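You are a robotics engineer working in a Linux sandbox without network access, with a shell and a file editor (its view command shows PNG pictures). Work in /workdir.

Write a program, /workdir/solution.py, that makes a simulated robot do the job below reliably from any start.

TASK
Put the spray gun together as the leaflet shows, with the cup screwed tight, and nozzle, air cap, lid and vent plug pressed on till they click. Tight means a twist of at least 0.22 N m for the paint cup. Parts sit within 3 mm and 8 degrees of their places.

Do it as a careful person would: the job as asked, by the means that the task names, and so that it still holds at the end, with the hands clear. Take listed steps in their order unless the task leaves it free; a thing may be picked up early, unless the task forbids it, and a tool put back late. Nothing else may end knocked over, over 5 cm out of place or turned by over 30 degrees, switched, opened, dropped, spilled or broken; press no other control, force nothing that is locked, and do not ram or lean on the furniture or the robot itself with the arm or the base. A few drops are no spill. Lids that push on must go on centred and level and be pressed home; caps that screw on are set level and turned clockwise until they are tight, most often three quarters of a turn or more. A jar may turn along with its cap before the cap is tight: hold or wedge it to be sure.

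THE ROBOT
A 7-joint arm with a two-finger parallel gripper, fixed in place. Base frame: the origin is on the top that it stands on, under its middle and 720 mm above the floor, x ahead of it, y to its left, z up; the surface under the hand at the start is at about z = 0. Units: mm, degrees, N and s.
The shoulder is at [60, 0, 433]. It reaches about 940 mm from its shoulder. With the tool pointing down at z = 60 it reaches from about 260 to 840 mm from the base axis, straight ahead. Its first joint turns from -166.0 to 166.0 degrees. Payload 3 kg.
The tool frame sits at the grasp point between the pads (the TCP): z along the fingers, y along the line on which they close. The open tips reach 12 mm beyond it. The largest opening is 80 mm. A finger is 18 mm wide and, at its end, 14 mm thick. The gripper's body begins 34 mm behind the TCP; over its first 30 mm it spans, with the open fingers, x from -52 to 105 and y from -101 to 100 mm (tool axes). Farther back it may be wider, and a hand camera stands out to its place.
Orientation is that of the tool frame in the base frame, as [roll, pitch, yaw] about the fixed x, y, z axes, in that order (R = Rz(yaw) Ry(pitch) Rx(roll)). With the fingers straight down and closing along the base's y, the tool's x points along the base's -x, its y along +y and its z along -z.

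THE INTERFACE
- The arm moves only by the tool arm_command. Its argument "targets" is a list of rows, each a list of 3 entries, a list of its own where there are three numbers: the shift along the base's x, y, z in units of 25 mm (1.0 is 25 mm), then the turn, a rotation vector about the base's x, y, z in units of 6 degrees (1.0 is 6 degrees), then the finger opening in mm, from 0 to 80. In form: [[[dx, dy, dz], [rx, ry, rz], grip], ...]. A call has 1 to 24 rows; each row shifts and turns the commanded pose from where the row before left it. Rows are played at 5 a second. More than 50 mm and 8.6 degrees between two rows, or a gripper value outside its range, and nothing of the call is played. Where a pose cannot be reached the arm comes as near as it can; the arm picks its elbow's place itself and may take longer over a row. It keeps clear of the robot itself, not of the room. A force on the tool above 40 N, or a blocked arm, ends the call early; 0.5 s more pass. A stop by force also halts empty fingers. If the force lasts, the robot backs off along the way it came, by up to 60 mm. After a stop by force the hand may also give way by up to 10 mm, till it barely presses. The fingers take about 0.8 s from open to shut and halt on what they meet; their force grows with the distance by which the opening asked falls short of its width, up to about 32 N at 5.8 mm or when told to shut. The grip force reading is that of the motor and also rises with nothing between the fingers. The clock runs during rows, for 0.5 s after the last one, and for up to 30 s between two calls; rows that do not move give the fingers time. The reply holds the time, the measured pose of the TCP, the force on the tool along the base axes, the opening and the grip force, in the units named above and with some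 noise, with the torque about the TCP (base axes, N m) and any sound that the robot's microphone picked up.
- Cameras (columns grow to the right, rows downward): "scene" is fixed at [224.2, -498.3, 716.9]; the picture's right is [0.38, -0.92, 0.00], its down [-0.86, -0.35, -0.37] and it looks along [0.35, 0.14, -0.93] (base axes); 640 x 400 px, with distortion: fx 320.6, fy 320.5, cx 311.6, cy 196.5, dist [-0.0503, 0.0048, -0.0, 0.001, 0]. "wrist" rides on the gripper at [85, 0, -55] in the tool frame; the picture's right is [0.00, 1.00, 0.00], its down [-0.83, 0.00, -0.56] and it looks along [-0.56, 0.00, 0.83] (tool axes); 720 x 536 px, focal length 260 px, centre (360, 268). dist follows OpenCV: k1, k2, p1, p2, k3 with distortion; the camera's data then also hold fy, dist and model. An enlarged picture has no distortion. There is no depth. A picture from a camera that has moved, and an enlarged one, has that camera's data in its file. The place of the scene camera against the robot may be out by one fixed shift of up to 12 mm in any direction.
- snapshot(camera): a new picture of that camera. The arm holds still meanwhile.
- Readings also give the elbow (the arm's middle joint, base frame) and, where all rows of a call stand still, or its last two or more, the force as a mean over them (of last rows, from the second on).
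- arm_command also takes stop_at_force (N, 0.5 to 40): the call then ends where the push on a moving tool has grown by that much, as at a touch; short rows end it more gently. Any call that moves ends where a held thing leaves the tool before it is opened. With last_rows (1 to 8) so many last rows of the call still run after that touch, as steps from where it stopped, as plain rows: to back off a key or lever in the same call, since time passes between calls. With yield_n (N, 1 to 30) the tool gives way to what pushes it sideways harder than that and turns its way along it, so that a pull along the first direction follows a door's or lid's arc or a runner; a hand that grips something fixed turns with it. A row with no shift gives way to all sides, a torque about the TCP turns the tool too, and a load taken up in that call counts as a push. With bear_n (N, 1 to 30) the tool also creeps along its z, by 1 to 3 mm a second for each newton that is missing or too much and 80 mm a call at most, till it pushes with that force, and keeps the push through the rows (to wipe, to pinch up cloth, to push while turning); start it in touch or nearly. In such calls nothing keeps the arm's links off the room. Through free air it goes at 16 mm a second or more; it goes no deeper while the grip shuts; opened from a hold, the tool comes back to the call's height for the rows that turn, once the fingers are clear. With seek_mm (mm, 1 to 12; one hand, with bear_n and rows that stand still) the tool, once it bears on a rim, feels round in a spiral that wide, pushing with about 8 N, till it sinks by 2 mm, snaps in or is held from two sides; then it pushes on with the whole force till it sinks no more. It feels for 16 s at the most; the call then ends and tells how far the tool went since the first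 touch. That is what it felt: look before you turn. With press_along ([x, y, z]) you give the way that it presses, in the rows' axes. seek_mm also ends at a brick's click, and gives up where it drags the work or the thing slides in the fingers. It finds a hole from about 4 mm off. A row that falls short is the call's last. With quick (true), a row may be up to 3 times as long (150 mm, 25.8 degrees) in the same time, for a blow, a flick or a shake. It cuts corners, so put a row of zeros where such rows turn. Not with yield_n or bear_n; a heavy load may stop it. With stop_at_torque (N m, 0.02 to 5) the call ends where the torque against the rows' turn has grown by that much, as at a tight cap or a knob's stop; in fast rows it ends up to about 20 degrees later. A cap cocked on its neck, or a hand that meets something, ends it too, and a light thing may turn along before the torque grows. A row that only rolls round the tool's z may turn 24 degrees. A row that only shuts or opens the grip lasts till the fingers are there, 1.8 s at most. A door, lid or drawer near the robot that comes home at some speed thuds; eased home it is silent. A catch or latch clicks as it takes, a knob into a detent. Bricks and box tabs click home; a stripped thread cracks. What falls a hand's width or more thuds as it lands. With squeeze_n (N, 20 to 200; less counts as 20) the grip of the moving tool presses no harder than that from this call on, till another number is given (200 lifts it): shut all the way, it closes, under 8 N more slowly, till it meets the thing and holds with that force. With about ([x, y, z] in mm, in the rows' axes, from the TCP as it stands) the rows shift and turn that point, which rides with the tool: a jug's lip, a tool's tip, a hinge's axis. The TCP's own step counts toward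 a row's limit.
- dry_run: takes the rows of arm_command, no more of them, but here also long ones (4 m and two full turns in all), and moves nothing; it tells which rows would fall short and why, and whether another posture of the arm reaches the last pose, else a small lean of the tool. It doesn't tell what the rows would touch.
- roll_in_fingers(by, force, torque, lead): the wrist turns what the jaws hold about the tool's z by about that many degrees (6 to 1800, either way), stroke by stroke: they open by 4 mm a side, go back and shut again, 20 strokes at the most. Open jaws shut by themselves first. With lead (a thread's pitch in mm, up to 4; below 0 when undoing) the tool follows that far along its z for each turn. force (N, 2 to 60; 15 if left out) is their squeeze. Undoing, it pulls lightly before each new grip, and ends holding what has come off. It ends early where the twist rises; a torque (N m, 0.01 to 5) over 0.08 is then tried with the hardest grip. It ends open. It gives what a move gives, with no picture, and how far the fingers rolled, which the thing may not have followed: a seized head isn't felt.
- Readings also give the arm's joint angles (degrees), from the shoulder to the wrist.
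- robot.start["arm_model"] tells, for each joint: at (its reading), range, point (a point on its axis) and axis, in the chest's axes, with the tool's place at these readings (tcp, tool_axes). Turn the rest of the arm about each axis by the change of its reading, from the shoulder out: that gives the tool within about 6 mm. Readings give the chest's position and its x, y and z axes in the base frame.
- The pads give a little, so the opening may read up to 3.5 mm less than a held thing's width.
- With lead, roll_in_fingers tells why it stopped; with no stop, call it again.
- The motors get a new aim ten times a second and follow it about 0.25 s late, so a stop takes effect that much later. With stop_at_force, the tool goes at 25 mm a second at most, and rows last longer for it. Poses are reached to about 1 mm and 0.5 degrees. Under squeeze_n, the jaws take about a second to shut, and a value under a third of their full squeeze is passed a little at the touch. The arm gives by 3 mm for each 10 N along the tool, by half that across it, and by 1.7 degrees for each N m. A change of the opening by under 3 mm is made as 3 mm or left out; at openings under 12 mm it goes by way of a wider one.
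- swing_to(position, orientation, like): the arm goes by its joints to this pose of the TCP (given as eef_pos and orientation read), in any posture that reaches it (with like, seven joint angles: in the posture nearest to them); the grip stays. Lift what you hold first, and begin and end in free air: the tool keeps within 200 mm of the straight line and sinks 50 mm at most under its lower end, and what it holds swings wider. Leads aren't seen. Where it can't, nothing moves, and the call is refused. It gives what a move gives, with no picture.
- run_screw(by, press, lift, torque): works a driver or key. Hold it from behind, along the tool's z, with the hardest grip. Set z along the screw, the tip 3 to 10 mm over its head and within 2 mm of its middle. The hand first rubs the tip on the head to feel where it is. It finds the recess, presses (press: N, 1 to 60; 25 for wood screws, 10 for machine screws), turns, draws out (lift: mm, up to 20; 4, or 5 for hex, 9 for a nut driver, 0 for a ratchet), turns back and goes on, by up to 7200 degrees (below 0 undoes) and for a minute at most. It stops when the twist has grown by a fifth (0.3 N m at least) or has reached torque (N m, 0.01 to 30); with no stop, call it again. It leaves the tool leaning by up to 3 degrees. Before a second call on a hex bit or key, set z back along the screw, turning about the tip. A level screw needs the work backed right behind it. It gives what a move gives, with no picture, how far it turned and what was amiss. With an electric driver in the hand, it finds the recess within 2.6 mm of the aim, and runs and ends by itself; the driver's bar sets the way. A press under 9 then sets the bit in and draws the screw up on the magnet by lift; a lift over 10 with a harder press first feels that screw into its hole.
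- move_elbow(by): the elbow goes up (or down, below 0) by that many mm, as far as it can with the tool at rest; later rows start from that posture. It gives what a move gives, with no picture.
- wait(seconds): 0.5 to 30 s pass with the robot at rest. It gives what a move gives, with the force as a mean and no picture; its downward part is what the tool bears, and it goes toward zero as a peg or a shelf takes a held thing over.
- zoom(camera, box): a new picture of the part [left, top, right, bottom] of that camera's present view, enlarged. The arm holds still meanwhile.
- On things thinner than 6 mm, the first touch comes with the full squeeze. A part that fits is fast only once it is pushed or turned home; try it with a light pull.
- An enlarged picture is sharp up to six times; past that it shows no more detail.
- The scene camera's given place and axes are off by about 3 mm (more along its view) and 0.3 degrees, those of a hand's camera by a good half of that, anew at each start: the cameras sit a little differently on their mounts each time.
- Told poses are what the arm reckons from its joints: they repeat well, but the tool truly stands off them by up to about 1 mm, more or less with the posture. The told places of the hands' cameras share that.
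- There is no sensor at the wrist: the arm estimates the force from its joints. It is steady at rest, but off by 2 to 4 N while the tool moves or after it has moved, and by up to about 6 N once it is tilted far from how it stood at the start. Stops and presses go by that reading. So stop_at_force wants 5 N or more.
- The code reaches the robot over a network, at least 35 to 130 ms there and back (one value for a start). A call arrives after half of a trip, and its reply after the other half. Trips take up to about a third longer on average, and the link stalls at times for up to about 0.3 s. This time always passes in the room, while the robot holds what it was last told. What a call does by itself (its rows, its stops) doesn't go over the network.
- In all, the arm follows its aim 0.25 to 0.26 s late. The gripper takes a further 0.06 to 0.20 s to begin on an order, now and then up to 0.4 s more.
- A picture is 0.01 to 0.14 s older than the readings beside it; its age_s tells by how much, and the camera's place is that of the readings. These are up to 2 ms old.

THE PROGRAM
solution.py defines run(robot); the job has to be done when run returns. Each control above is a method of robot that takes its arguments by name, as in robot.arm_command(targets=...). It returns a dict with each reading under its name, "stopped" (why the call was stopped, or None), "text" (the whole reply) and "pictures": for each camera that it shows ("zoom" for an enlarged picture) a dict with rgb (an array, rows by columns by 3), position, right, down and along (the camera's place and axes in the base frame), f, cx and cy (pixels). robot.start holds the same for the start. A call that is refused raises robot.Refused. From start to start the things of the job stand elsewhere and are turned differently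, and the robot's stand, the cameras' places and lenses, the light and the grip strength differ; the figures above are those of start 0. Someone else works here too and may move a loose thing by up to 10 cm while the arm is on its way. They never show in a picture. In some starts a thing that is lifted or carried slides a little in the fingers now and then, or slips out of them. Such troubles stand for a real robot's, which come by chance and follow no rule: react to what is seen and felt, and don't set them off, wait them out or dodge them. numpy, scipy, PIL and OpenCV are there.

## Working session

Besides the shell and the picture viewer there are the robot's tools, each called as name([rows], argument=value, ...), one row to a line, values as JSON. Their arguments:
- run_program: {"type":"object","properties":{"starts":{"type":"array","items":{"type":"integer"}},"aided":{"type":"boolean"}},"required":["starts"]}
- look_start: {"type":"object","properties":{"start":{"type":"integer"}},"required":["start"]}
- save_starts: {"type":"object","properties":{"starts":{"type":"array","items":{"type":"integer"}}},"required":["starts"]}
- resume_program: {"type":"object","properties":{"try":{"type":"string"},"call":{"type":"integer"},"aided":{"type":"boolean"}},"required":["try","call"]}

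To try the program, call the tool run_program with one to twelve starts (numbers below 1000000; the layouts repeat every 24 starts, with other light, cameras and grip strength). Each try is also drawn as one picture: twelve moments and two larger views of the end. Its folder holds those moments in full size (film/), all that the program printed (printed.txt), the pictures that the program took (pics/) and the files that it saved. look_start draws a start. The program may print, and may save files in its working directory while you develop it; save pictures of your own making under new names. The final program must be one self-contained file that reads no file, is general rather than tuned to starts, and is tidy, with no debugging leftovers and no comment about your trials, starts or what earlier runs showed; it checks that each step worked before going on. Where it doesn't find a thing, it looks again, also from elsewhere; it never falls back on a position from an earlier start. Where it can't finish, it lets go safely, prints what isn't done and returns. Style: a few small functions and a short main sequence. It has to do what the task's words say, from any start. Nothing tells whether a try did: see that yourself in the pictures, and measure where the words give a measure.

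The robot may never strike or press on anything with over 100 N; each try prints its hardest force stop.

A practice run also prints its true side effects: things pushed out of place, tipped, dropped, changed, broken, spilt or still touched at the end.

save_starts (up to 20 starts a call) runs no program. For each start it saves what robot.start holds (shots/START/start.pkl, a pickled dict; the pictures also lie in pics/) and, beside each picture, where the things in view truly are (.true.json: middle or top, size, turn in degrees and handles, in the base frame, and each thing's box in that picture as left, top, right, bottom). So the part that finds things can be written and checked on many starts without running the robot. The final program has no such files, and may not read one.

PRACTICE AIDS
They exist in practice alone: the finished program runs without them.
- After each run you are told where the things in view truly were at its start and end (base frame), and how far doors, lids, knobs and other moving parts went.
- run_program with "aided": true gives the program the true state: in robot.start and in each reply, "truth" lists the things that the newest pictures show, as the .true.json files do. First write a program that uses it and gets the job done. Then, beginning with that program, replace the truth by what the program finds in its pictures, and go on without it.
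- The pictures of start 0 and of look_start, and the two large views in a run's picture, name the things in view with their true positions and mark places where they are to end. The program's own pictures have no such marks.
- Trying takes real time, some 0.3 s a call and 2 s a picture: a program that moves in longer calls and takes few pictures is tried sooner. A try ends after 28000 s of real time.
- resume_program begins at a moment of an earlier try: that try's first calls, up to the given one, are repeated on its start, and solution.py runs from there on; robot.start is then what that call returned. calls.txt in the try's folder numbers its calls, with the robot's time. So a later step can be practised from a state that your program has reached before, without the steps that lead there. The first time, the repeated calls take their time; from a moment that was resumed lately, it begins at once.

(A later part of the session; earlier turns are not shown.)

```bash
cd /workdir; cat dev/lib.py dev/build.sh dev/hooks.py
```

```text
import glob,pickle,os,sys,time
for _f in sorted(glob.glob('/workdir/src/*.py'))+['/workdir/dev/truthtab.py']:
    exec(compile(open(_f).read(),_f,'exec'))
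np.set_printoptions(precision=2,suppress=True,linewidth=200)
def loadpic(f):
    d=pickle.load(open(f,'rb')); p=Picture.__new__(Picture); p.__dict__.update(d)
    if p.rgb.ndim<3: p.rgb=cv2.imdecode(p.rgb,1)
    return p
def pic(i,name): return loadpic(f'/workdir/data/{i}/{name}.pkl')
def gun_true(i): return shift(TRUTH[i]['O'])@spin(Z,TRUTH[i]['a'])
FULL={'nozzle':'fluid nozzle','cap':'air cap','strainer':'paint strainer','seal':'cup seal','cup':'paint cup','sieve':'cup sieve','lid':'cup lid','plug':'vent plug'}
def sheet(ims,cols,w,out='/workdir/tmp/a.png',labels=None):
    h=int(w*536/720); L=[]
    for k,im in enumerate(ims):
        if im.ndim==2: im=np.dstack([im]*3)
        c=cv2.resize(np.ascontiguousarray(im[:,:,::-1]),(w,h),interpolation=cv2.INTER_AREA)
        cv2.putText(c,str(labels[k] if labels else k),(3,13),0,0.45,(0,0,0),3); cv2.putText(c,str(labels[k] if labels else k),(3,13),0,0.45,(0,255,255),1); L.append(c)
    while len(L)%cols: L.append(L[0]*0)
    cv2.imwrite(out,np.vstack([np.hstack(L[i:i+cols]) for i in range(0,len(L),cols)]))
def overlay(p,items,covers=(),gamma=1.0,up=1):
    im=(255*(p.rgb/255.)**gamma).astype(np.uint8).copy()
    if up>1: im=cv2.resize(im,None,fx=up,fy=up,interpolation=cv2.INTER_CUBIC)
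    for k,(shape,pose) in enumerate(items):
        P,T=shape.edges(local(pose,p.eye)); P=carry(pose,P); ok=~p.hidden(P,covers)
        for (x,y) in (p.project(P[ok])+0.5)*up-0.5:
            if abs(x)<5000 and abs(y)<5000: cv2.circle(im,(int(x*16),int(y*16)),20,[(255,0,255),(0,255,0),(0,255,255)][k%3],-1,cv2.LINE_AA,4)
    return im
if os.path.exists('/workdir/data/mounts.pkl'): MOUNTS=pickle.load(open('/workdir/data/mounts.pkl','rb'))
def cpic(i,name):
    p=pic(i,name); p.pose=p.tool@MOUNTS[i][0]; return p
def wire(p,blocks,im=None,col=(255,0,255),gamma=0.8):
    if im is None: im=(255*(p.rgb/255.)**gamma).astype(np.uint8).copy()
    for b in blocks:
        if b.round:
            a=np.linspace(0,2*np.pi,25); L=[np.column_stack([np.cos(a),np.sin(a),0*a+s])*b.half for s in(-1,1)]
        else:
            C=grid([-1,1],[-1,1],[-1,1]); L=[np.array([c,d])*b.half for c in C for d in C if (c!=d).sum()==1 and c.sum()<d.sum()]
        for l in L:
            W=carry(b.pose,l)
            if local(p.pose,W)[:,2].min()>5: cv2.polylines(im,[(p.project(W)*16).astype(np.int32)],False,col,1,cv2.LINE_AA,4)
    return im
SHORT=dict(zip(PARTS,'nozzle cap strainer seal cup sieve lid plug'.split()))
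def true_pose(part,c,yaw,tilt):
    z=Z if tilt<45 else heading(yaw+(-90 if part is NOZZLE else 180))
    P=frame(c,z,np.cross(Z,z) if tilt>=45 else X); return P@shift((0,0,-part.length/2))
def tpose(i,part):
    c,yaw,tilt=TRUTH[i]['T'][FULL[SHORT[part]]]; P=true_pose(part,c,yaw-90*(part is PLUG and i in (2,9,16,21)),tilt)
    base={NOZZLE:18,CAP:18}.get(part,max(z for z in (0,5,18,26) if z<carry(P,part.skin)[:,2].min()+2)); return shift(Z*(base-carry(P,part.skin)[:,2].min()))@P
def leaflet_true(i):
    c,yaw,_=TRUTH[i]['T']['spray gun leaflet']; return shift((c[0],c[1],0))@spin(Z,yaw)
def scatter(sets,xr,yr,size=(760,760)):
    im=np.full((size[1],size[0],3),255,np.uint8); f=lambda x,y:(((x-xr[0])/(xr[1]-xr[0])*size[0]),((yr[1]-y)/(yr[1]-yr[0])*size[1]))
    for x in np.arange(np.ceil(xr[0]*2)/2,xr[1],0.5): a=int(f(x,0)[0]); im[:,a]=220; cv2.putText(im,'%.1f'%x,(a+2,size[1]-5),0,0.4,(0,0,0))
    for y in np.arange(np.ceil(yr[0]*2)/2,yr[1],0.5): a=min(int(f(0,y)[1]),size[1]-1); im[a]=220; cv2.putText(im,'%.1f'%y,(2,a-2),0,0.4,(0,0,0))
    for (x,y,c) in sets:
        a,b=f(x,y); ok=(a>0)&(a<size[0]-2)&(b>0)&(b<size[1]-2); im[b[ok].astype(int),a[ok].astype(int)]=c[::-1]; im[b[ok].astype(int)+1,a[ok].astype(int)]=c[::-1]
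    return im
def table_colour(p,G):
    px=p.project(carry(G,grid(np.arange(-450,450,15),np.arange(-280,120,15),[0]))); px=px[p.holds(px)].astype(int); return np.median(p.rgb[px[:,1],px[:,0]],0)
_tc={}
def cpic(i,name):
    p=pic(i,name); p.pose=p.tool@MOUNTS[i][0]
    if i not in _tc: _tc[i]=table_colour(pic(i,'survey0'),MOUNTS[i][1])
    p.table_colour=_tc[i]; return p
if os.path.exists('/workdir/data/leaflets.pkl'): LEAF=pickle.load(open('/workdir/data/leaflets.pkl','rb'))
def job_from(f,posture=(0,0,0,100,0,80,-45)):
    p=loadpic(sorted(glob.glob('/workdir/runs/'+f+'*.pkl'))[0]); N={q.name:q for q in PARTS}
    job=Job.__new__(Job); job.room=Room((224,-498,717)); job.loose={}; job.mounted={}
    arm=job.arm=Arm.__new__(Arm); arm.room=job.room; arm.posture=np.radians(posture); arm.width=80; arm.part=None; arm.pose=p.tool
    job.bench=Bench(job.room,p.gun); job.room.things['leaflet']=[Block(*b) for b in p.leaflet]
    for k,v in p.loose.items(): job.note(N[k],v,job.loose)
    for k,v in p.mounted.items(): job.note(N[k],v,job.mounted)
    return job,p
def desc(p,pl,pose):
    lean=np.degrees(np.arctan2(-pl.held[0,2],-pl.held[2,2])); g=pl.tool@pl.held
    return 'c%.1f l%.0f t%.0f o%.0f sk%.0f off%.0f'%(pl.cost,lean,angle_between(pl.tool[:3,2],-Z),pl.opening-p.width,angle_between(g[:3,2],pose[:3,2]),norm(carry(g,Z*sum(p.band[:2])/2)-carry(pose,Z*sum(p.band[:2])/2)))
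def topview(room,centre,span=300,extra=(),size=600):
    im=np.full((size,size,3),255,np.uint8); f=lambda P:np.column_stack([(P[:,0]-centre[0])/span*size+size/2,size/2-(P[:,1]-centre[1])/span*size])
    for n,bl in room.things.items():
        if n in('table','wall'): continue
        for b in bl:
            a=np.linspace(0,2*np.pi,24)
            P=np.vstack([np.column_stack([np.cos(a),np.sin(a),0*a+s])*b.half for s in(-1,1)]) if b.round else grid([-1,1],[-1,1],[-1,1])*b.half
            W=carry(b.pose,P); z=W[:,2].max(); cv2.polylines(im,[cv2.convexHull(f(W).astype(np.int32))],True,(0,0,int(min(255,z*2))),1)
    for P,c in extra:
        for x,y in f(P): cv2.circle(im,(int(x),int(y)),1,c,-1)
    return im
def runpic(run,n,colour=None):
    import json
    f=glob.glob('/workdir/runs/%s/pics/%03d_*.json'%(run,n))[0]; d=json.load(open(f)); d['rgb']=cv2.imread(f[:-4]+'png')[:,:,::-1]
    p=Picture(d); p.tool=p.pose@inverse(MOUNT); p.opening=80
    if colour is not None: p.table_colour=colour
    return p
def bare_job(gun,leaflet=None):
    job=Job.__new__(Job); job.room=Room((224,-498,717)); job.loose={}; job.mounted={}
    arm=job.arm=Arm.__new__(Arm); arm.room=job.room; arm.posture=np.radians((0,0,0,100,0,80,-45)); arm.width=80; arm.part=None
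    job.bench=Bench(job.room,gun)
    if leaflet is not None: job.room.things['leaflet']=leaflet_blocks(leaflet)
    return job
#!/bin/bash
cd /workdir; cat src/*.py "$@" > solution.py


# ================= dev hooks (not in the final program)
import pickle,time,functools,sys
np.set_printoptions(precision=2,suppress=True,linewidth=200)
FULL={'nozzle':'fluid nozzle','air cap':'air cap','strainer':'paint strainer','seal':'cup seal','cup':'paint cup','sieve':'cup sieve','lid':'cup lid','vent plug':'vent plug'}
_S=dict(n=0,job=None,calls=0,fits=[],depth=0,truth={},clock=0,log=None)
_print=print
def log(*a):
    if _S['log'] is None: _S['log']=open('log.txt','w')
    _print('%4d %5.0f'%(_S['calls'],_S['clock']),' '*_S['depth'],*a,file=_S['log'],flush=True)
def print(*a,**k): log('>>>',*a); _print(*a,**k) if not str(a[0]).endswith('is on.') else None
def dif(a,b): return np.concatenate(difference(a,b))
def keep(name,p,**kw):
    d={k:v for k,v in p.__dict__.items() if k!='smooth'}; d['rgb']=cv2.imencode('.png',d['rgb'])[1]; d.update(kw); pickle.dump(d,open(name+'.pkl','wb'))
def show(name,p,items):
    im=(255*(p.rgb/255.)**0.8).astype(np.uint8).copy()
    for k,(shape,pose) in enumerate(items):
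        P,T=shape.edges(local(pose,p.eye)); P=carry(pose,P); ok=~p.hidden(P)
        for (x,y) in p.project(P[ok]):
            if abs(x)<5000 and abs(y)<5000: cv2.circle(im,(int(x*16),int(y*16)),20,[(255,0,255),(0,255,0),(0,255,255)][k%3],-1,cv2.LINE_AA,4)
    _S['n']+=1; n='v%03d_%s'%(_S['n'],name.replace(' ','')); cv2.imwrite(n+'.jpg',im[:,:,::-1])
    j=_S['job']; keep(n,p,items=[pose for _,pose in items],gun=j.bench.gun if j.bench else None,mounted={q.name:v for q,v in j.mounted.items()},loose={q.name:v for q,v in j.loose.items()},leaflet=j.room.things.get('leaflet') and [tuple(b) for b in j.room.things['leaflet']]); return n
_SKIP=('stops so far','mean force',"joints allow a turn about the tool's z of",'clock','eef_pos','orientation','ft_force','wrist_torque','gripper_width','grasp_force','joint angles','elbow','chest position','chest axes','truth')
def _call(self,control,_f=Arm.call,**kw):
    try: r=_f(self,control,**kw)
    except Trouble as e:
        log('REFUSED',np.degrees(self.posture),self.pose[:3,3],{k:np.array(v) for k,v in kw.items() if k!='targets'}); raise
    finally: _S['calls']+=1
    if control=='swing_to': log('   swing',np.array(kw['like']).round(),'got',(np.degrees(self.posture)-kw['like']).round())
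    _S['clock']=r.get('clock',_S['clock'])
    for t in r.get('truth',[]) or []: _S['truth'][t['name']]=t
    extra=[l[:160] for l in r.get('text','').splitlines() if l.split(':')[0] not in _SKIP and not l.startswith('stopped')] if control not in('zoom','snapshot') else []
    extra=[l for l in extra if l!='every row is in reach']
    opts={k:v for k,v in kw.items() if k not in('targets','press_along','position','like','orientation','box','camera')}
    if control!='arm_command' and control not in('zoom','snapshot','swing_to','dry_run') or extra or r.get('stopped') or 'bear_n' in kw:
        j=_S['job']; G=j.bench.gun if j and j.bench else BASE
        log('  .',control,opts,'at',local(G,self.pose[:3,3]),'F',np.array(r.get('ft_force',[0,0,0]))@G[:3,:3],'w',self.width,r.get('stopped') or '',extra)
    return r
Arm.call=_call
def _pic(self,points=None,_f=Arm.picture):
    _S['pic']=p=_f(self,points); return p
Arm.picture=_pic
def _init(self,robot,_f=Job.__init__): _f(self,robot); _S['job']=self
Job.__init__=_init
def _fit(shape,guess,*a,_f=fit,**k):
    r=_f(shape,guess,*a,**k); _S['fits'].append((shape,guess,*r)); return r
fit=_fit
def coloured(*a,_f=coloured):
    _S['col']=r=_f(*a); return r
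def wrap(name,after=None):
    f=globals()[name]
    def g(*a,**k):
        t=time.process_time(); n=len(_S['fits']); j=_S['job']; held=j.arm.held; loose=dict(j.loose)
        if after is None: log(name,*[x.name for x in a if isinstance(x,Part)])
        _S['depth']+=1
        try: r=f(*a,**k)
        finally: _S['depth']-=1
        if after: log(name,*after(r,a,_S['fits'][n:],dict(held=held,loose=loose)),'%.1fs'%(time.process_time()-t))
        return r
    globals()[name]=g
def _tr(part,pose):
    t=_S['truth'].get(FULL[part.name]); return ('err',part.middle(pose)-t['centre']) if t else ()
def _best(F): return max(F,key=lambda f:f[3])
def _gl(p): return local(_S['job'].bench.gun,p)
def _plans(r,a,F,o):
    pl=r[0][0]; return a[1].name,'MOVE' if r[1] else 'direct','c%.1f lean %.0f tilt %.0f open %.0f'%(pl.cost,np.degrees(np.arctan2(-pl.held[0,2],-pl.held[2,2])),angle_between(pl.tool[:3,2],-Z),pl.opening-a[1].width),'held',pl.held[:3,3],'at',_gl(a[1].middle(a[0].loose[a[1]])).round()
for n in 'push_clear take close_on lay_down put_on screw_tight get_clear survey'.split(): wrap(n)
wrap('calibrate_camera',lambda r,a,F,o:(['%.2f'%f[3] for f in F],dif(a[0].told_mount,a[0].mount)))
wrap('find_gun',lambda r,a,F,o:(r[:3,3],sorted(['%.2f'%f[3] for f in F])[::-1][:5],show('gun',_S['pic'],[(GUN,r)])))
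wrap('measure_gun',lambda r,a,F,o:(dif(*F[-1][1:3]),'%.2f'%F[-1][3]))
wrap('find_leaflet',lambda r,a,F,o:('%.2f'%r.score,_gl(r.pose[:3,3]),a[0].table_colour,show('leaflet',a[0],[])))
wrap('part_sightings',lambda r,a,F,o:(a[1].name,[('%.2f/%.2f'%(s.score,s.share),_gl(a[1].middle(s.pose)).round().tolist(),round(float(angle_between(s.pose[:3,2],Z)))) for s in r]))
wrap('identify',lambda r,a,F,o:(show('survey',a[1],[(p.shape,a[0].loose[p]) for p in a[2] if p in a[0].loose]),[p.name for p in a[2] if p not in a[0].loose]))
wrap('best_sighting',lambda r,a,F,o:(show('close'+a[1].name,a[2],[(a[1].shape,r.pose)]),))
wrap('choose_taking',_plans)
wrap('look_before_taking',lambda r,a,F,o:(r,dif(o['loose'][a[1]],a[0].loose[a[1]]),'%.2f %.2f'%(F[0][3],_best(F)[3]),*_tr(a[1],a[0].loose[a[1]]),show('pre'+a[1].name,_S['pic'],[(a[1].shape,a[0].loose[a[1]])])))
wrap('look_in_hand',lambda r,a,F,o:(r,dif(o['held'],a[0].arm.held),'%.2f'%F[0][3],'%.2f'%_best(F)[3] if len(F)>1 else '','w',a[0].arm.width,*_tr(a[0].arm.part,a[0].arm.pose@a[0].arm.held),show('hand'+a[0].arm.part.name,_S['pic'],[(a[0].arm.part.shape,a[0].arm.pose@a[0].arm.held)])))
wrap('look_at_seat',lambda r,a,F,o:(_gl(F[-1][2][:3,3]),'%.2f'%F[-1][3],show('seat'+a[1].name,r[1],[(F[-1][0],F[-1][2])]) if a[0].arm.part else ''))
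wrap('look_on_gun',lambda r,a,F,o:(r if r is None else r[:3,3],'%.2f'%_best(F[1:])[3],'col %.2f'%_S['col'],'HELD' if a[0].arm.part else '','tilt %.1f'%(angle_between(r[:3,2],Z) if r is not None else -1),_gl(_S['truth'][FULL[a[1].name]]['centre'])-carry(a[1].seat.pose,Z*a[1].length/2) if _S['truth'] else '',show('on'+a[1].name,_S['pic'],[(_best(F[1:])[0],_best(F[1:])[2] if r is None else F[0][2]@a[1].seat.pose@r),(F[0][0],F[0][2])])))
def _trace(self,poses,_f=Arm.trace,**k):
    if len(poses)>3 and self.part and not k and sys._getframe(1).f_code.co_name=='carry_to_best':
        e=self.room.postures_along([self.pose]+poses,self.balls(),self.posture[None])[1]; r=_f(self,poses,**k)
        log('carry',len(poses),'top %.0f'%max(p[2,3] for p in poses),np.degrees(self.posture).round(),'off',np.degrees(self.posture-e[0]).round() if len(e) else None); return r
    return _f(self,poses,**k)
Arm.trace=_trace
def _gtb(self,o,_f=Arm.go_to_best):
    if self.part: log('SWING with part')
    return _f(self,o)
Arm.go_to_best=_gtb
wrap('with_horns',lambda r,a,F,o:(None if r is None else ('by %.0f'%norm(difference(a[1],r)[1]),'level %.1f'%np.degrees(np.arcsin(r[2,0]))),))
wrap('feel_in',lambda r,a,F,o:(r,))
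wrap('press_home',lambda r,a,F,o:(r,a[0].arm.heard))
```

```bash
cd /workdir; cat src/65_handling.py src/70_assembling.py src/80_main.py
```

```text
# ---------------------------------------------------------------- taking parts and laying them down

def tilts_for_laying(part, pose):
    """The tilts at which to lay a part down: as it lies or, if that is upside down, best turned to a better rest."""
    same = min(part.tilts, key=lambda tilt: abs(tilt - angle_between(pose[:3, 2], Z)))
    turned = [same - 90, same - 75, same - 55] if same > 120 else []
    return sorted(turned, key=lambda tilt: min(abs(tilt - rest) for rest in part.tilts if rest < 120)) + [same]


def choose_taking(job, part, bearable):
    """Plans for taking a loose part, and a goal to lay it at first if going straight on costs more than is bearable."""
    pose = job.loose[part]
    direct = plan_taking(job.arm, part, pose, seat_goal(part, job.seat(part)))
    if direct and direct[0].cost < bearable:
        return direct, None
    for tilt in tilts_for_laying(part, pose):
        goal = table_goal(job.room, job.bench, part, tilt, pose[:3, 3])
        moves = plan_taking(job.arm, part, pose, goal, loose=True)
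        if moves and (not direct or moves[0].cost < direct[0].cost - 3):
            return moves, goal
    if not direct:
        raise NoWay("there is no way to take it")
    return direct, None


def hover(arm, plans):
    """Bring the open hand over a part, by the first plan that the arm can get to."""
    arm.grip(80)
    for plan in plans[:4]:
        try:
            arm.travel(hovering(plan.tool), plan.posture)
            return plan
        except NoWay as trouble:
            problem = trouble
    raise problem


def carried_along(part, before, after):
    """The shift and turn on the table that take a part from one pose to the other."""
    start, end = part.middle(before), part.middle(after)
    turn = np.degrees(np.arctan2(np.cross(before[:3, 2], after[:3, 2])[2], before[:2, 2] @ after[:2, 2]))
    turn = turn if abs(before[2, 2]) < 0.97 else 0.0
    return shift([end[0], end[1], start[2]]) @ spin(Z, turn) @ shift(-start)


def shut_on(job, part, held):
    """Shut the fingers on a part, which then has that pose in the tool's frame."""
    arm = job.arm
    arm.grip(0)
    arm.rest()
    arm.part, arm.held, arm.offers = part, held, 0
    job.forget(part)


def close_on(job, part, plan):
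    """Go down on a part from above it, shut the fingers and lift it."""
    arm, tool = job.arm, plan.tool
    arm.grip(plan.opening)
    job.room.failed.append(tool)
    if not arm.can_follow([backed(tool, 24), tool, shift(LIFT * Z) @ tool, hovering(tool)]):
        raise Trouble("the arm cannot get down to it")
    arm.move(backed(tool, 24), stop_at_force=12)
    arm.move(backed(tool, 5), step=5, stop_at_force=8)
    arm.settle(backed(tool, 5))
    arm.line(backed(arm.aim, -5), step=1.7, stop_at_force=7)
    if norm(arm.pose[:3, 3] - tool[:3, 3]) > 3:
        raise Trouble("the fingers met something")
    shut_on(job, part, shift([1, 0, 1] * local(arm.pose, tool[:3, 3])) @ plan.held)
    job.room.failed.pop()
    arm.move(shift(LIFT * Z) @ tool, step=5)
    arm.move(hovering(tool), step=15)


def take(job, part, bearable):
    """Take a loose part; gives the goal at which to lay it down first, if any."""
    plans, goal = choose_taking(job, part, bearable)
    for _ in range(4):
        pose = job.loose[part]
        plan = hover(job.arm, plans)
        if not look_before_taking(job, part):
            if not look_again(job, part):
                raise Trouble("it is no longer where it was")
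            hover(job.arm, [plan])
        seen = job.loose[part]
        change = carried_along(part, pose, seen)
        tool, expected = change @ plan.tool, change @ pose
        way = [backed(tool, back) for back in (0, 8, 20)]
        fingers, body = least_gaps(job.room, np.array([way]), part, plan.opening, part.width)
        still = norm(part.middle(seen) - part.middle(pose)) < 6 and angle_between(seen[:3, 2], pose[:3, 2]) < 8
        rolled = part is CAP and norm(np.cross(seen[:3, 0], expected[:3, 0])) > 0.1
        if still and not rolled and fingers > 0.2 and body > 1.5:
            close_on(job, part, plan._replace(tool=tool))
            return goal
        plans, goal = choose_taking(job, part, bearable)
    raise Trouble("it does not hold still")


def let_go(job, known):
    """Open the fingers, note where the part is left, and take the hand away."""
    arm, part = job.arm, job.arm.part
    job.note(part, arm.pose @ arm.held, known)
    arm.part = None
    arm.grip(min(80, arm.width + 9))
    arm.move(backed(arm.pose, BACK_OFF), step=11)
    arm.grip(80)


def ways_to_lay(job, goal):
    """Options (cost, poses) for laying down the part in the hand: at the goal, else at any tilt, else from higher."""
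    arm, part = job.arm, job.arm.part
    rolls = [spin(Z, roll) for roll in range(0, 180, 15 if part is CAP else 180)]
    goals = [goal] if goal else []
    goals += [table_goal(job.room, job.bench, part, tilt, arm.pose[:3, 3])
              for tilt in sorted(part.tilts, key=lambda tilt: abs(tilt - angle_between(part.seat.pose[:3, 2], Z)))]
    for drop in (0, 4, 10, 25):
        for goal in goals:
            poses = np.concatenate([shift(drop * Z) @ goal.poses @ roll for roll in rolls])
            options = ways_to_set(job.room, part, goal._replace(poses=poses), arm.held)
            if arm.choose(options, effort=1):
                return options
    raise Trouble("there is no way to lay it down")


def lay_down(job, goal=None):
    """Lay the part in the hand gently on an open spot of the table."""
    arm, options = job.arm, ways_to_lay(job, goal)
    tool = options[arm.carry_to_best(options)][1][2]
    arm.move(shift(6 * Z) @ tool, step=5, stop_at_force=10)
    arm.line(shift(-1.5 * Z) @ tool, step=1.5, stop_at_force=6)
    let_go(job, job.loose)


def can_go_on(job, part):
    """Whether the fingers hold the part across its band, in a way that lets it go on the gun."""
    arm = job.arm
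    lean = np.degrees(np.arctan2(-arm.held[0, 2], -arm.held[2, 2]))
    across = abs(arm.width - part.width + 0.7) <= 3 and abs(arm.held[1, 2]) <= 0.12
    if not across or lean > part.leans[1] + 9 or arm.offers > 1:
        return False
    options = ways_to_set(job.room, part, seat_goal(part, job.seat(part)), arm.held, least=-2)
    return bool(arm.choose(options, effort=1))


def set_leaflet_back(job, points):
    """The leaflet is known only roughly; the points of a part that lies against it show that it stands no nearer."""
    blocks = job.room.things["leaflet"]
    inside = -gap_to(blocks, points[None], np.zeros(len(points)))[0]
    if 2 < inside < 11:
        back = shift((inside - 2) * job.bench.gun[:3, 1])
        job.room.things["leaflet"] = [block._replace(pose=back @ block.pose) for block in blocks]


def look_again(job, part):
    """Look closely for a loose part where it should be; tells whether it is there."""
    seen = look_closely(job, part, job.loose[part])
    job.forget(part)
    if seen:
        job.note(part, seen.pose, job.loose)
        set_leaflet_back(job, carry(seen.pose, part.skin))
    return bool(seen)


def push_clear(job, part):
    """Push a part that cannot be taken where it lies to a more open spot."""
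    arm, pose = job.arm, job.loose[part]
    pushes = plan_pushing(arm, part, pose)
    if not pushes:
        raise NoWay("there is no way to take it or to push it")
    arm.grip(pushes[0][1])
    options = [(cost, poses) for cost, opening, poses in pushes if opening == arm.opening]
    _, start, _, end, _ = options[arm.go_to_best(options)][1]
    job.room.failed.append(start)
    arm.move(backed(start, 15), stop_at_force=10)
    arm.move(start, step=3, stop_at_force=7)
    arm.line(end, step=4, stop_at_force=10)
    job.note(part, shift((arm.pose - start)[:3, 3] * [1, 1, 0]) @ pose, job.loose)
    arm.move(backed(arm.pose, BACK_OFF), step=11)
    if look_again(job, part) and norm(part.middle(job.loose[part]) - part.middle(pose)) > 4:
        job.room.failed.pop()


def fetch(job, part):
    """Get a part into the fingers so that it can go on the gun."""
    for attempt in range(5):
        goal = None
        if not job.arm.part:
            check_done(job)
            survey(job, [part])
            if part not in job.loose:
                raise Trouble("it was not found")
            try:
                goal = take(job, part, bearable=8 + 4 * attempt)
            except NoWay:
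                if part in job.loose and look_again(job, part):
                    push_clear(job, part)
                continue
        if look_in_hand(job) and not goal and "pop" not in job.arm.heard and can_go_on(job, part):
            return
        lay_down(job, goal)
        look_again(job, part)
    raise Trouble("it could not be taken the right way")


# ---------------------------------------------------------------- putting parts on the gun

TIGHT = 0.33
PITCH = 1.5

# The tries at a socket: how far to aim aside, and how widely to feel round. Parts that click would tip while feeling.
STRAIGHT_TRIES = [(0, 0), (1.8, 0), (-1.8, 0), (0, 3)]
FEELING_TRIES = [(0, 2.5), (0, 4), (0, 6)]


def straighten(arm, seat, seen, end):
    """Turn the hand till a part that has tipped in the fingers is in line with its seat, with its end at that point."""
    arm.held = inverse(arm.pose) @ seat @ seen
    arm.line(seat @ frame(end, Z, seen[:3, 0]) @ inverse(arm.held), step=1, turn=2, stop_at_force=8)


def feel_in(job, part, seat, seek):
    """Push the part in the fingers into its socket, feeling round for it if need be; tells whether it will stay."""
    arm, inward = job.arm, -seat[:3, 2]
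    arm.line(shift(inward * (part.seat.clear - part.seat.meets)) @ arm.aim, step=4, stop_at_force=7)
    arm.push(inward, 8, arm.proud_of(seat) + 1.5)
    if seek and arm.proud_of(seat) > part.seat.stays + 0.7 * bool(part.press):
        arm.bear(inward, 10, seek_mm=seek)
    for force in (15, 21, 27) if part.press else [0]:
        if force:
            arm.push(inward, force)
        seen = look_on_gun(job, part)
        if seen is None:
            return False
        tilt = angle_between(seen[:3, 2], Z)
        if part is SEAL and tilt > 10 and 4 < seen[2, 3] < part.seat.meets:
            straighten(arm, seat, seen, seen[2, 3] * Z)
            continue
        if norm(seen[:2, 3]) > 2.5 or tilt > (30 if part is SEAL else 12):
            return False
        if part.clicks and tilt > 2.5:
            straighten(arm, seat, seen, seen[:3, 3])
        if seen[2, 3] < part.seat.stays and arm.proud_of(seat) < part.seat.stays + 1:
            return True
        if seen[2, 3] > part.seat.meets - 1.2:
            return False
    return False


def put_on(job, part):
    """Bring the part in the fingers to its socket, put it in as far as the grip can, and let go."""
    arm, seat = job.arm, job.seat(part)
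    arm.offers, arm.heard = arm.offers + 1, ""
    options = ways_to_set(job.room, part, seat_goal(part, seat), arm.held, least=-2)
    roll = inverse(seat @ upright(part.seat.proud)) @ options[arm.carry_to_best(options)][1][2] @ arm.held

    def tool_at(distance, aside=0.0):
        sideways = shift(aside * np.cross(seat[:3, 2], arm.pose[:3, 1]))
        return sideways @ seat @ upright(distance) @ roll @ inverse(arm.held)

    for aside, seek in STRAIGHT_TRIES if part.clicks else FEELING_TRIES:
        arm.move(tool_at(part.seat.clear + 7), step=10)
        before = arm.held
        if not look_in_hand(job) or norm(difference(before, arm.held)[1]) > 14:
            raise Trouble("it has slipped in the fingers")
        seat, _ = look_at_seat(job, part)
        arm.move(tool_at(part.seat.clear + 2, aside), step=4)
        arm.settle(tool_at(part.seat.clear + 2, aside))
        if feel_in(job, part, seat, seek):
            let_go(job, job.mounted)
            return
        arm.move(shift(seat[:3, 2] * (part.seat.clear + 4 - arm.proud_of(seat))) @ arm.pose, step=5)
    arm.move(tool_at(part.seat.clear + STAND_OFF), step=10)
    raise Trouble("it does not go into its socket")


def ways_to_press(job, part, start):
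    """Options (cost, poses) for pressing on a part: with the finger tips from above, their sides along the barrel.

    If the part sits cocked, it is best that one finger comes down on its high side.
    """
    seat, (face, opening) = job.seat(part), part.press
    out = seat[:3, 2]
    if out[2] > 0.5:
        touches = [frame(carry(seat, (face + 12) * Z), -Z, heading(yaw)) for yaw in range(0, 360, 15)]
    else:
        touches = [frame(carry(seat, (face + PAD_HALF) * Z) + PAD_MIDDLE, -Z, side * out) for side in (1, -1)]
    ways = [[shift(out * (start + 10) + 30 * Z) @ touch, shift(out * start) @ touch, touch] for touch in touches]
    fingers, body = least_gaps(job.room, np.array(ways), part, opening, opening)
    costs = np.maximum(0, 1 - body / 10) + 12 * np.abs(np.array(touches)[:, :3, 0] @ job.mounted[part][:3, 2])
    return [(costs[k], ways[k]) for k in np.flatnonzero((body > 2) & (fingers > 0))]


def press_home(job, part):
    """Press a part home with the fingers, harder and harder; tells whether it was heard or felt to go."""
    arm, seat, opening = job.arm, job.seat(part), part.press.opening
    out, start = seat[:3, 2], max(local(seat, job.mounted[part][:3, 3])[2] + 7, part.seat.meets)
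    options = ways_to_press(job, part, start)
    above, near, touch = options[arm.go_to_best(options)][1]
    arm.grip(opening)
    arm.move(shift(out * 10) @ near, step=15)
    arm.move(near, step=5)
    arm.settle(near)
    arm.push(-out, 7, start + 3)
    for force in (24, 27, 33, 38, 33) if part.clicks else (16, 24, 32):
        clicked = "snap" in arm.heard
        arm.push(-out, force)
        short = (arm.pose[:3, 3] - touch[:3, 3]) @ out
        wedged = arm.width > opening + 4
        if wedged:
            arm.grip(min(80, arm.width + 9))
        if wedged or short < -2.5 or (clicked if part.clicks else short < 1.0):
            break
    arm.move(shift(out * 10) @ near, step=8)
    arm.move(above)
    arm.grip(80)
    return not part.clicks or "snap" in arm.heard or abs(short) < 1.3


def screw_tight(job, part):
    """Take the cup from above and turn it clockwise till the twist says that it is tight."""
    arm, pose = job.arm, job.mounted[part]
    top = frame(carry(job.seat(part), (local(job.seat(part), pose[:3, 3])[2] + 72) * Z), -Z)
    strokes = [[top @ spin(Z, start + turn) for turn in range(0, 121, 30)] for start in range(0, 360, 30)]
    options = [(0.0, [shift(45 * Z) @ stroke[0], *stroke]) for stroke in strokes]
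    arm.move(options[arm.go_to_best(options)][1][1], step=5, stop_at_force=10)
    arm.grip(0)
    arm.bear(-Z, 5)
    for _ in range(6):
        stopped = arm.call("roll_in_fingers", by=720, force=30, torque=TIGHT, lead=PITCH)["stopped"]
        arm.opening = 80.0
        if stopped:
            break
    arm.rest()
    arm.move(frame(arm.pose[:3, 3] + 55 * Z, -Z, arm.pose[:3, 0]), step=11)
    return "torque asked for" in (stopped or "")


def take_off(job, part):
    """Take a part that sits askew off the gun again, with the grasp that put it on, unless it is stuck."""
    arm, pose = job.arm, job.mounted[part]
    goal = seat_goal(part, job.seat(part))._replace(poses=np.array([pose @ spin(Z, roll) for roll in part.rolls]))
    options = [(cost, poses[::-1]) for cost, poses in ways_to_set(job.room, part, goal, arm.held, least=-1)]
    _, tool, _, away = options[arm.go_to_best(options)][1]
    arm.grip(min(80, part.width + 12))
    arm.move(tool, step=5, stop_at_force=8)
    shut_on(job, part, inverse(tool) @ pose if part is CAP else arm.held)
    arm.offers = 1
    if arm.line(away, step=3, stop_at_force=25):
        let_go(job, job.mounted)


def make_fast(job, part):
    """Press or screw a part that is on the gun home, and see that it is."""
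    fast = "snap" in job.arm.heard if part.clicks else part not in (SEAL, CUP)
    for attempt in range(3):
        if not inspect(job, part, afresh=attempt == 2):
            raise Trouble("it is not on the gun")
        if fast and (sits_within(job, part, 0.9, 3) or attempt == 2 and sits_within(job, part, 2.0, 6)):
            job.note(part, job.seat(part), job.mounted)
            return
        if attempt < 2 and (part.press or part is CUP):
            fast = press_home(job, part) if part.press else screw_tight(job, part)
    take_off(job, part)
    raise Trouble("it did not go home")


def get_clear(job):
    """After trouble, take the hand back out into free air."""
    arm = job.arm
    if not arm.part and arm.opening == 0 and arm.width > 3:
        arm.grip(min(80, arm.width + 9))
    ways = [[shift(distance * direction) @ arm.pose for distance in (10, 30)]
            for direction in (-arm.pose[:3, 2], Z, job.bench.gun[:3, 0])]
    gaps = [job.room.gaps_along(arm.posture, way, arm.balls()) for way in ways]
    for k in np.argsort([-gap.sum() for gap in gaps]):
        if gaps[k][0] < 12 and gaps[k][-1] > gaps[k][0] and arm.can_follow(ways[k]):
            arm.line(ways[k][-1], step=5, stop_at_force=15)
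            return


def fit_on(job, part, tries):
    """Put a part on, unless an earlier try has left it there, and make it fast."""
    arm = job.arm
    may_be_on = tries > 2 or norm(arm.pose[:3, 3] - job.seat(part)[:3, 3]) < 150
    if may_be_on and not arm.part and part not in job.loose:
        inspect(job, part)
    if part not in job.mounted:
        fetch(job, part)
        put_on(job, part)
    make_fast(job, part)
    print(f"The {part.name} is on.")
    job.done.append(part)
    arm.offers = 0
    check_done(job)


def assemble(job):
    """Fit the parts on in their order, trying again as long as there is hope."""
    tries = Counter()
    while job.left():
        part = job.left()[0]
        tries[part] += 1
        if tries[part] > 9:
            raise Trouble(f"the {part.name} would not go on")
        try:
            fit_on(job, part, tries[part])
        except Trouble as trouble:
            print(f"Trouble with the {part.name}: {trouble}.")
            with suppress(Trouble):
                get_clear(job)


# ---------------------------------------------------------------- the job

def learn_bench(job):
    """Find the gun and what stands round it, starting over if a look fails."""
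    for _ in range(3):
        try:
            calibrate_camera(job.arm)
            job.bench = Bench(job.room, find_gun(job.arm))
            measure_leaflet(job)
            measure_gun(job)
            return
        except Trouble as trouble:
            print(f"Trouble with the gun: {trouble}.")
    raise Trouble("the gun could not be made out")


def leave(job):
    """Lay down what is still in the fingers, and lift the open hand clear of the work."""
    arm = job.arm
    try:
        if arm.part:
            lay_down(job)
        arm.grip(80)
        if job.bench:
            go_to_view(arm, carry(job.bench.gun, [(0, -60, 150)]), 330)
    except Trouble as trouble:
        print(f"The hand could not be parked: {trouble}.")


def run(robot):
    job = Job(robot)
    try:
        learn_bench(job)
        survey(job, PARTS)
        assemble(job)
    except Trouble as trouble:
        print(f"Stopped, as {trouble}. Not done: {', '.join(part.name for part in job.left())}.")
    leave(job)
```

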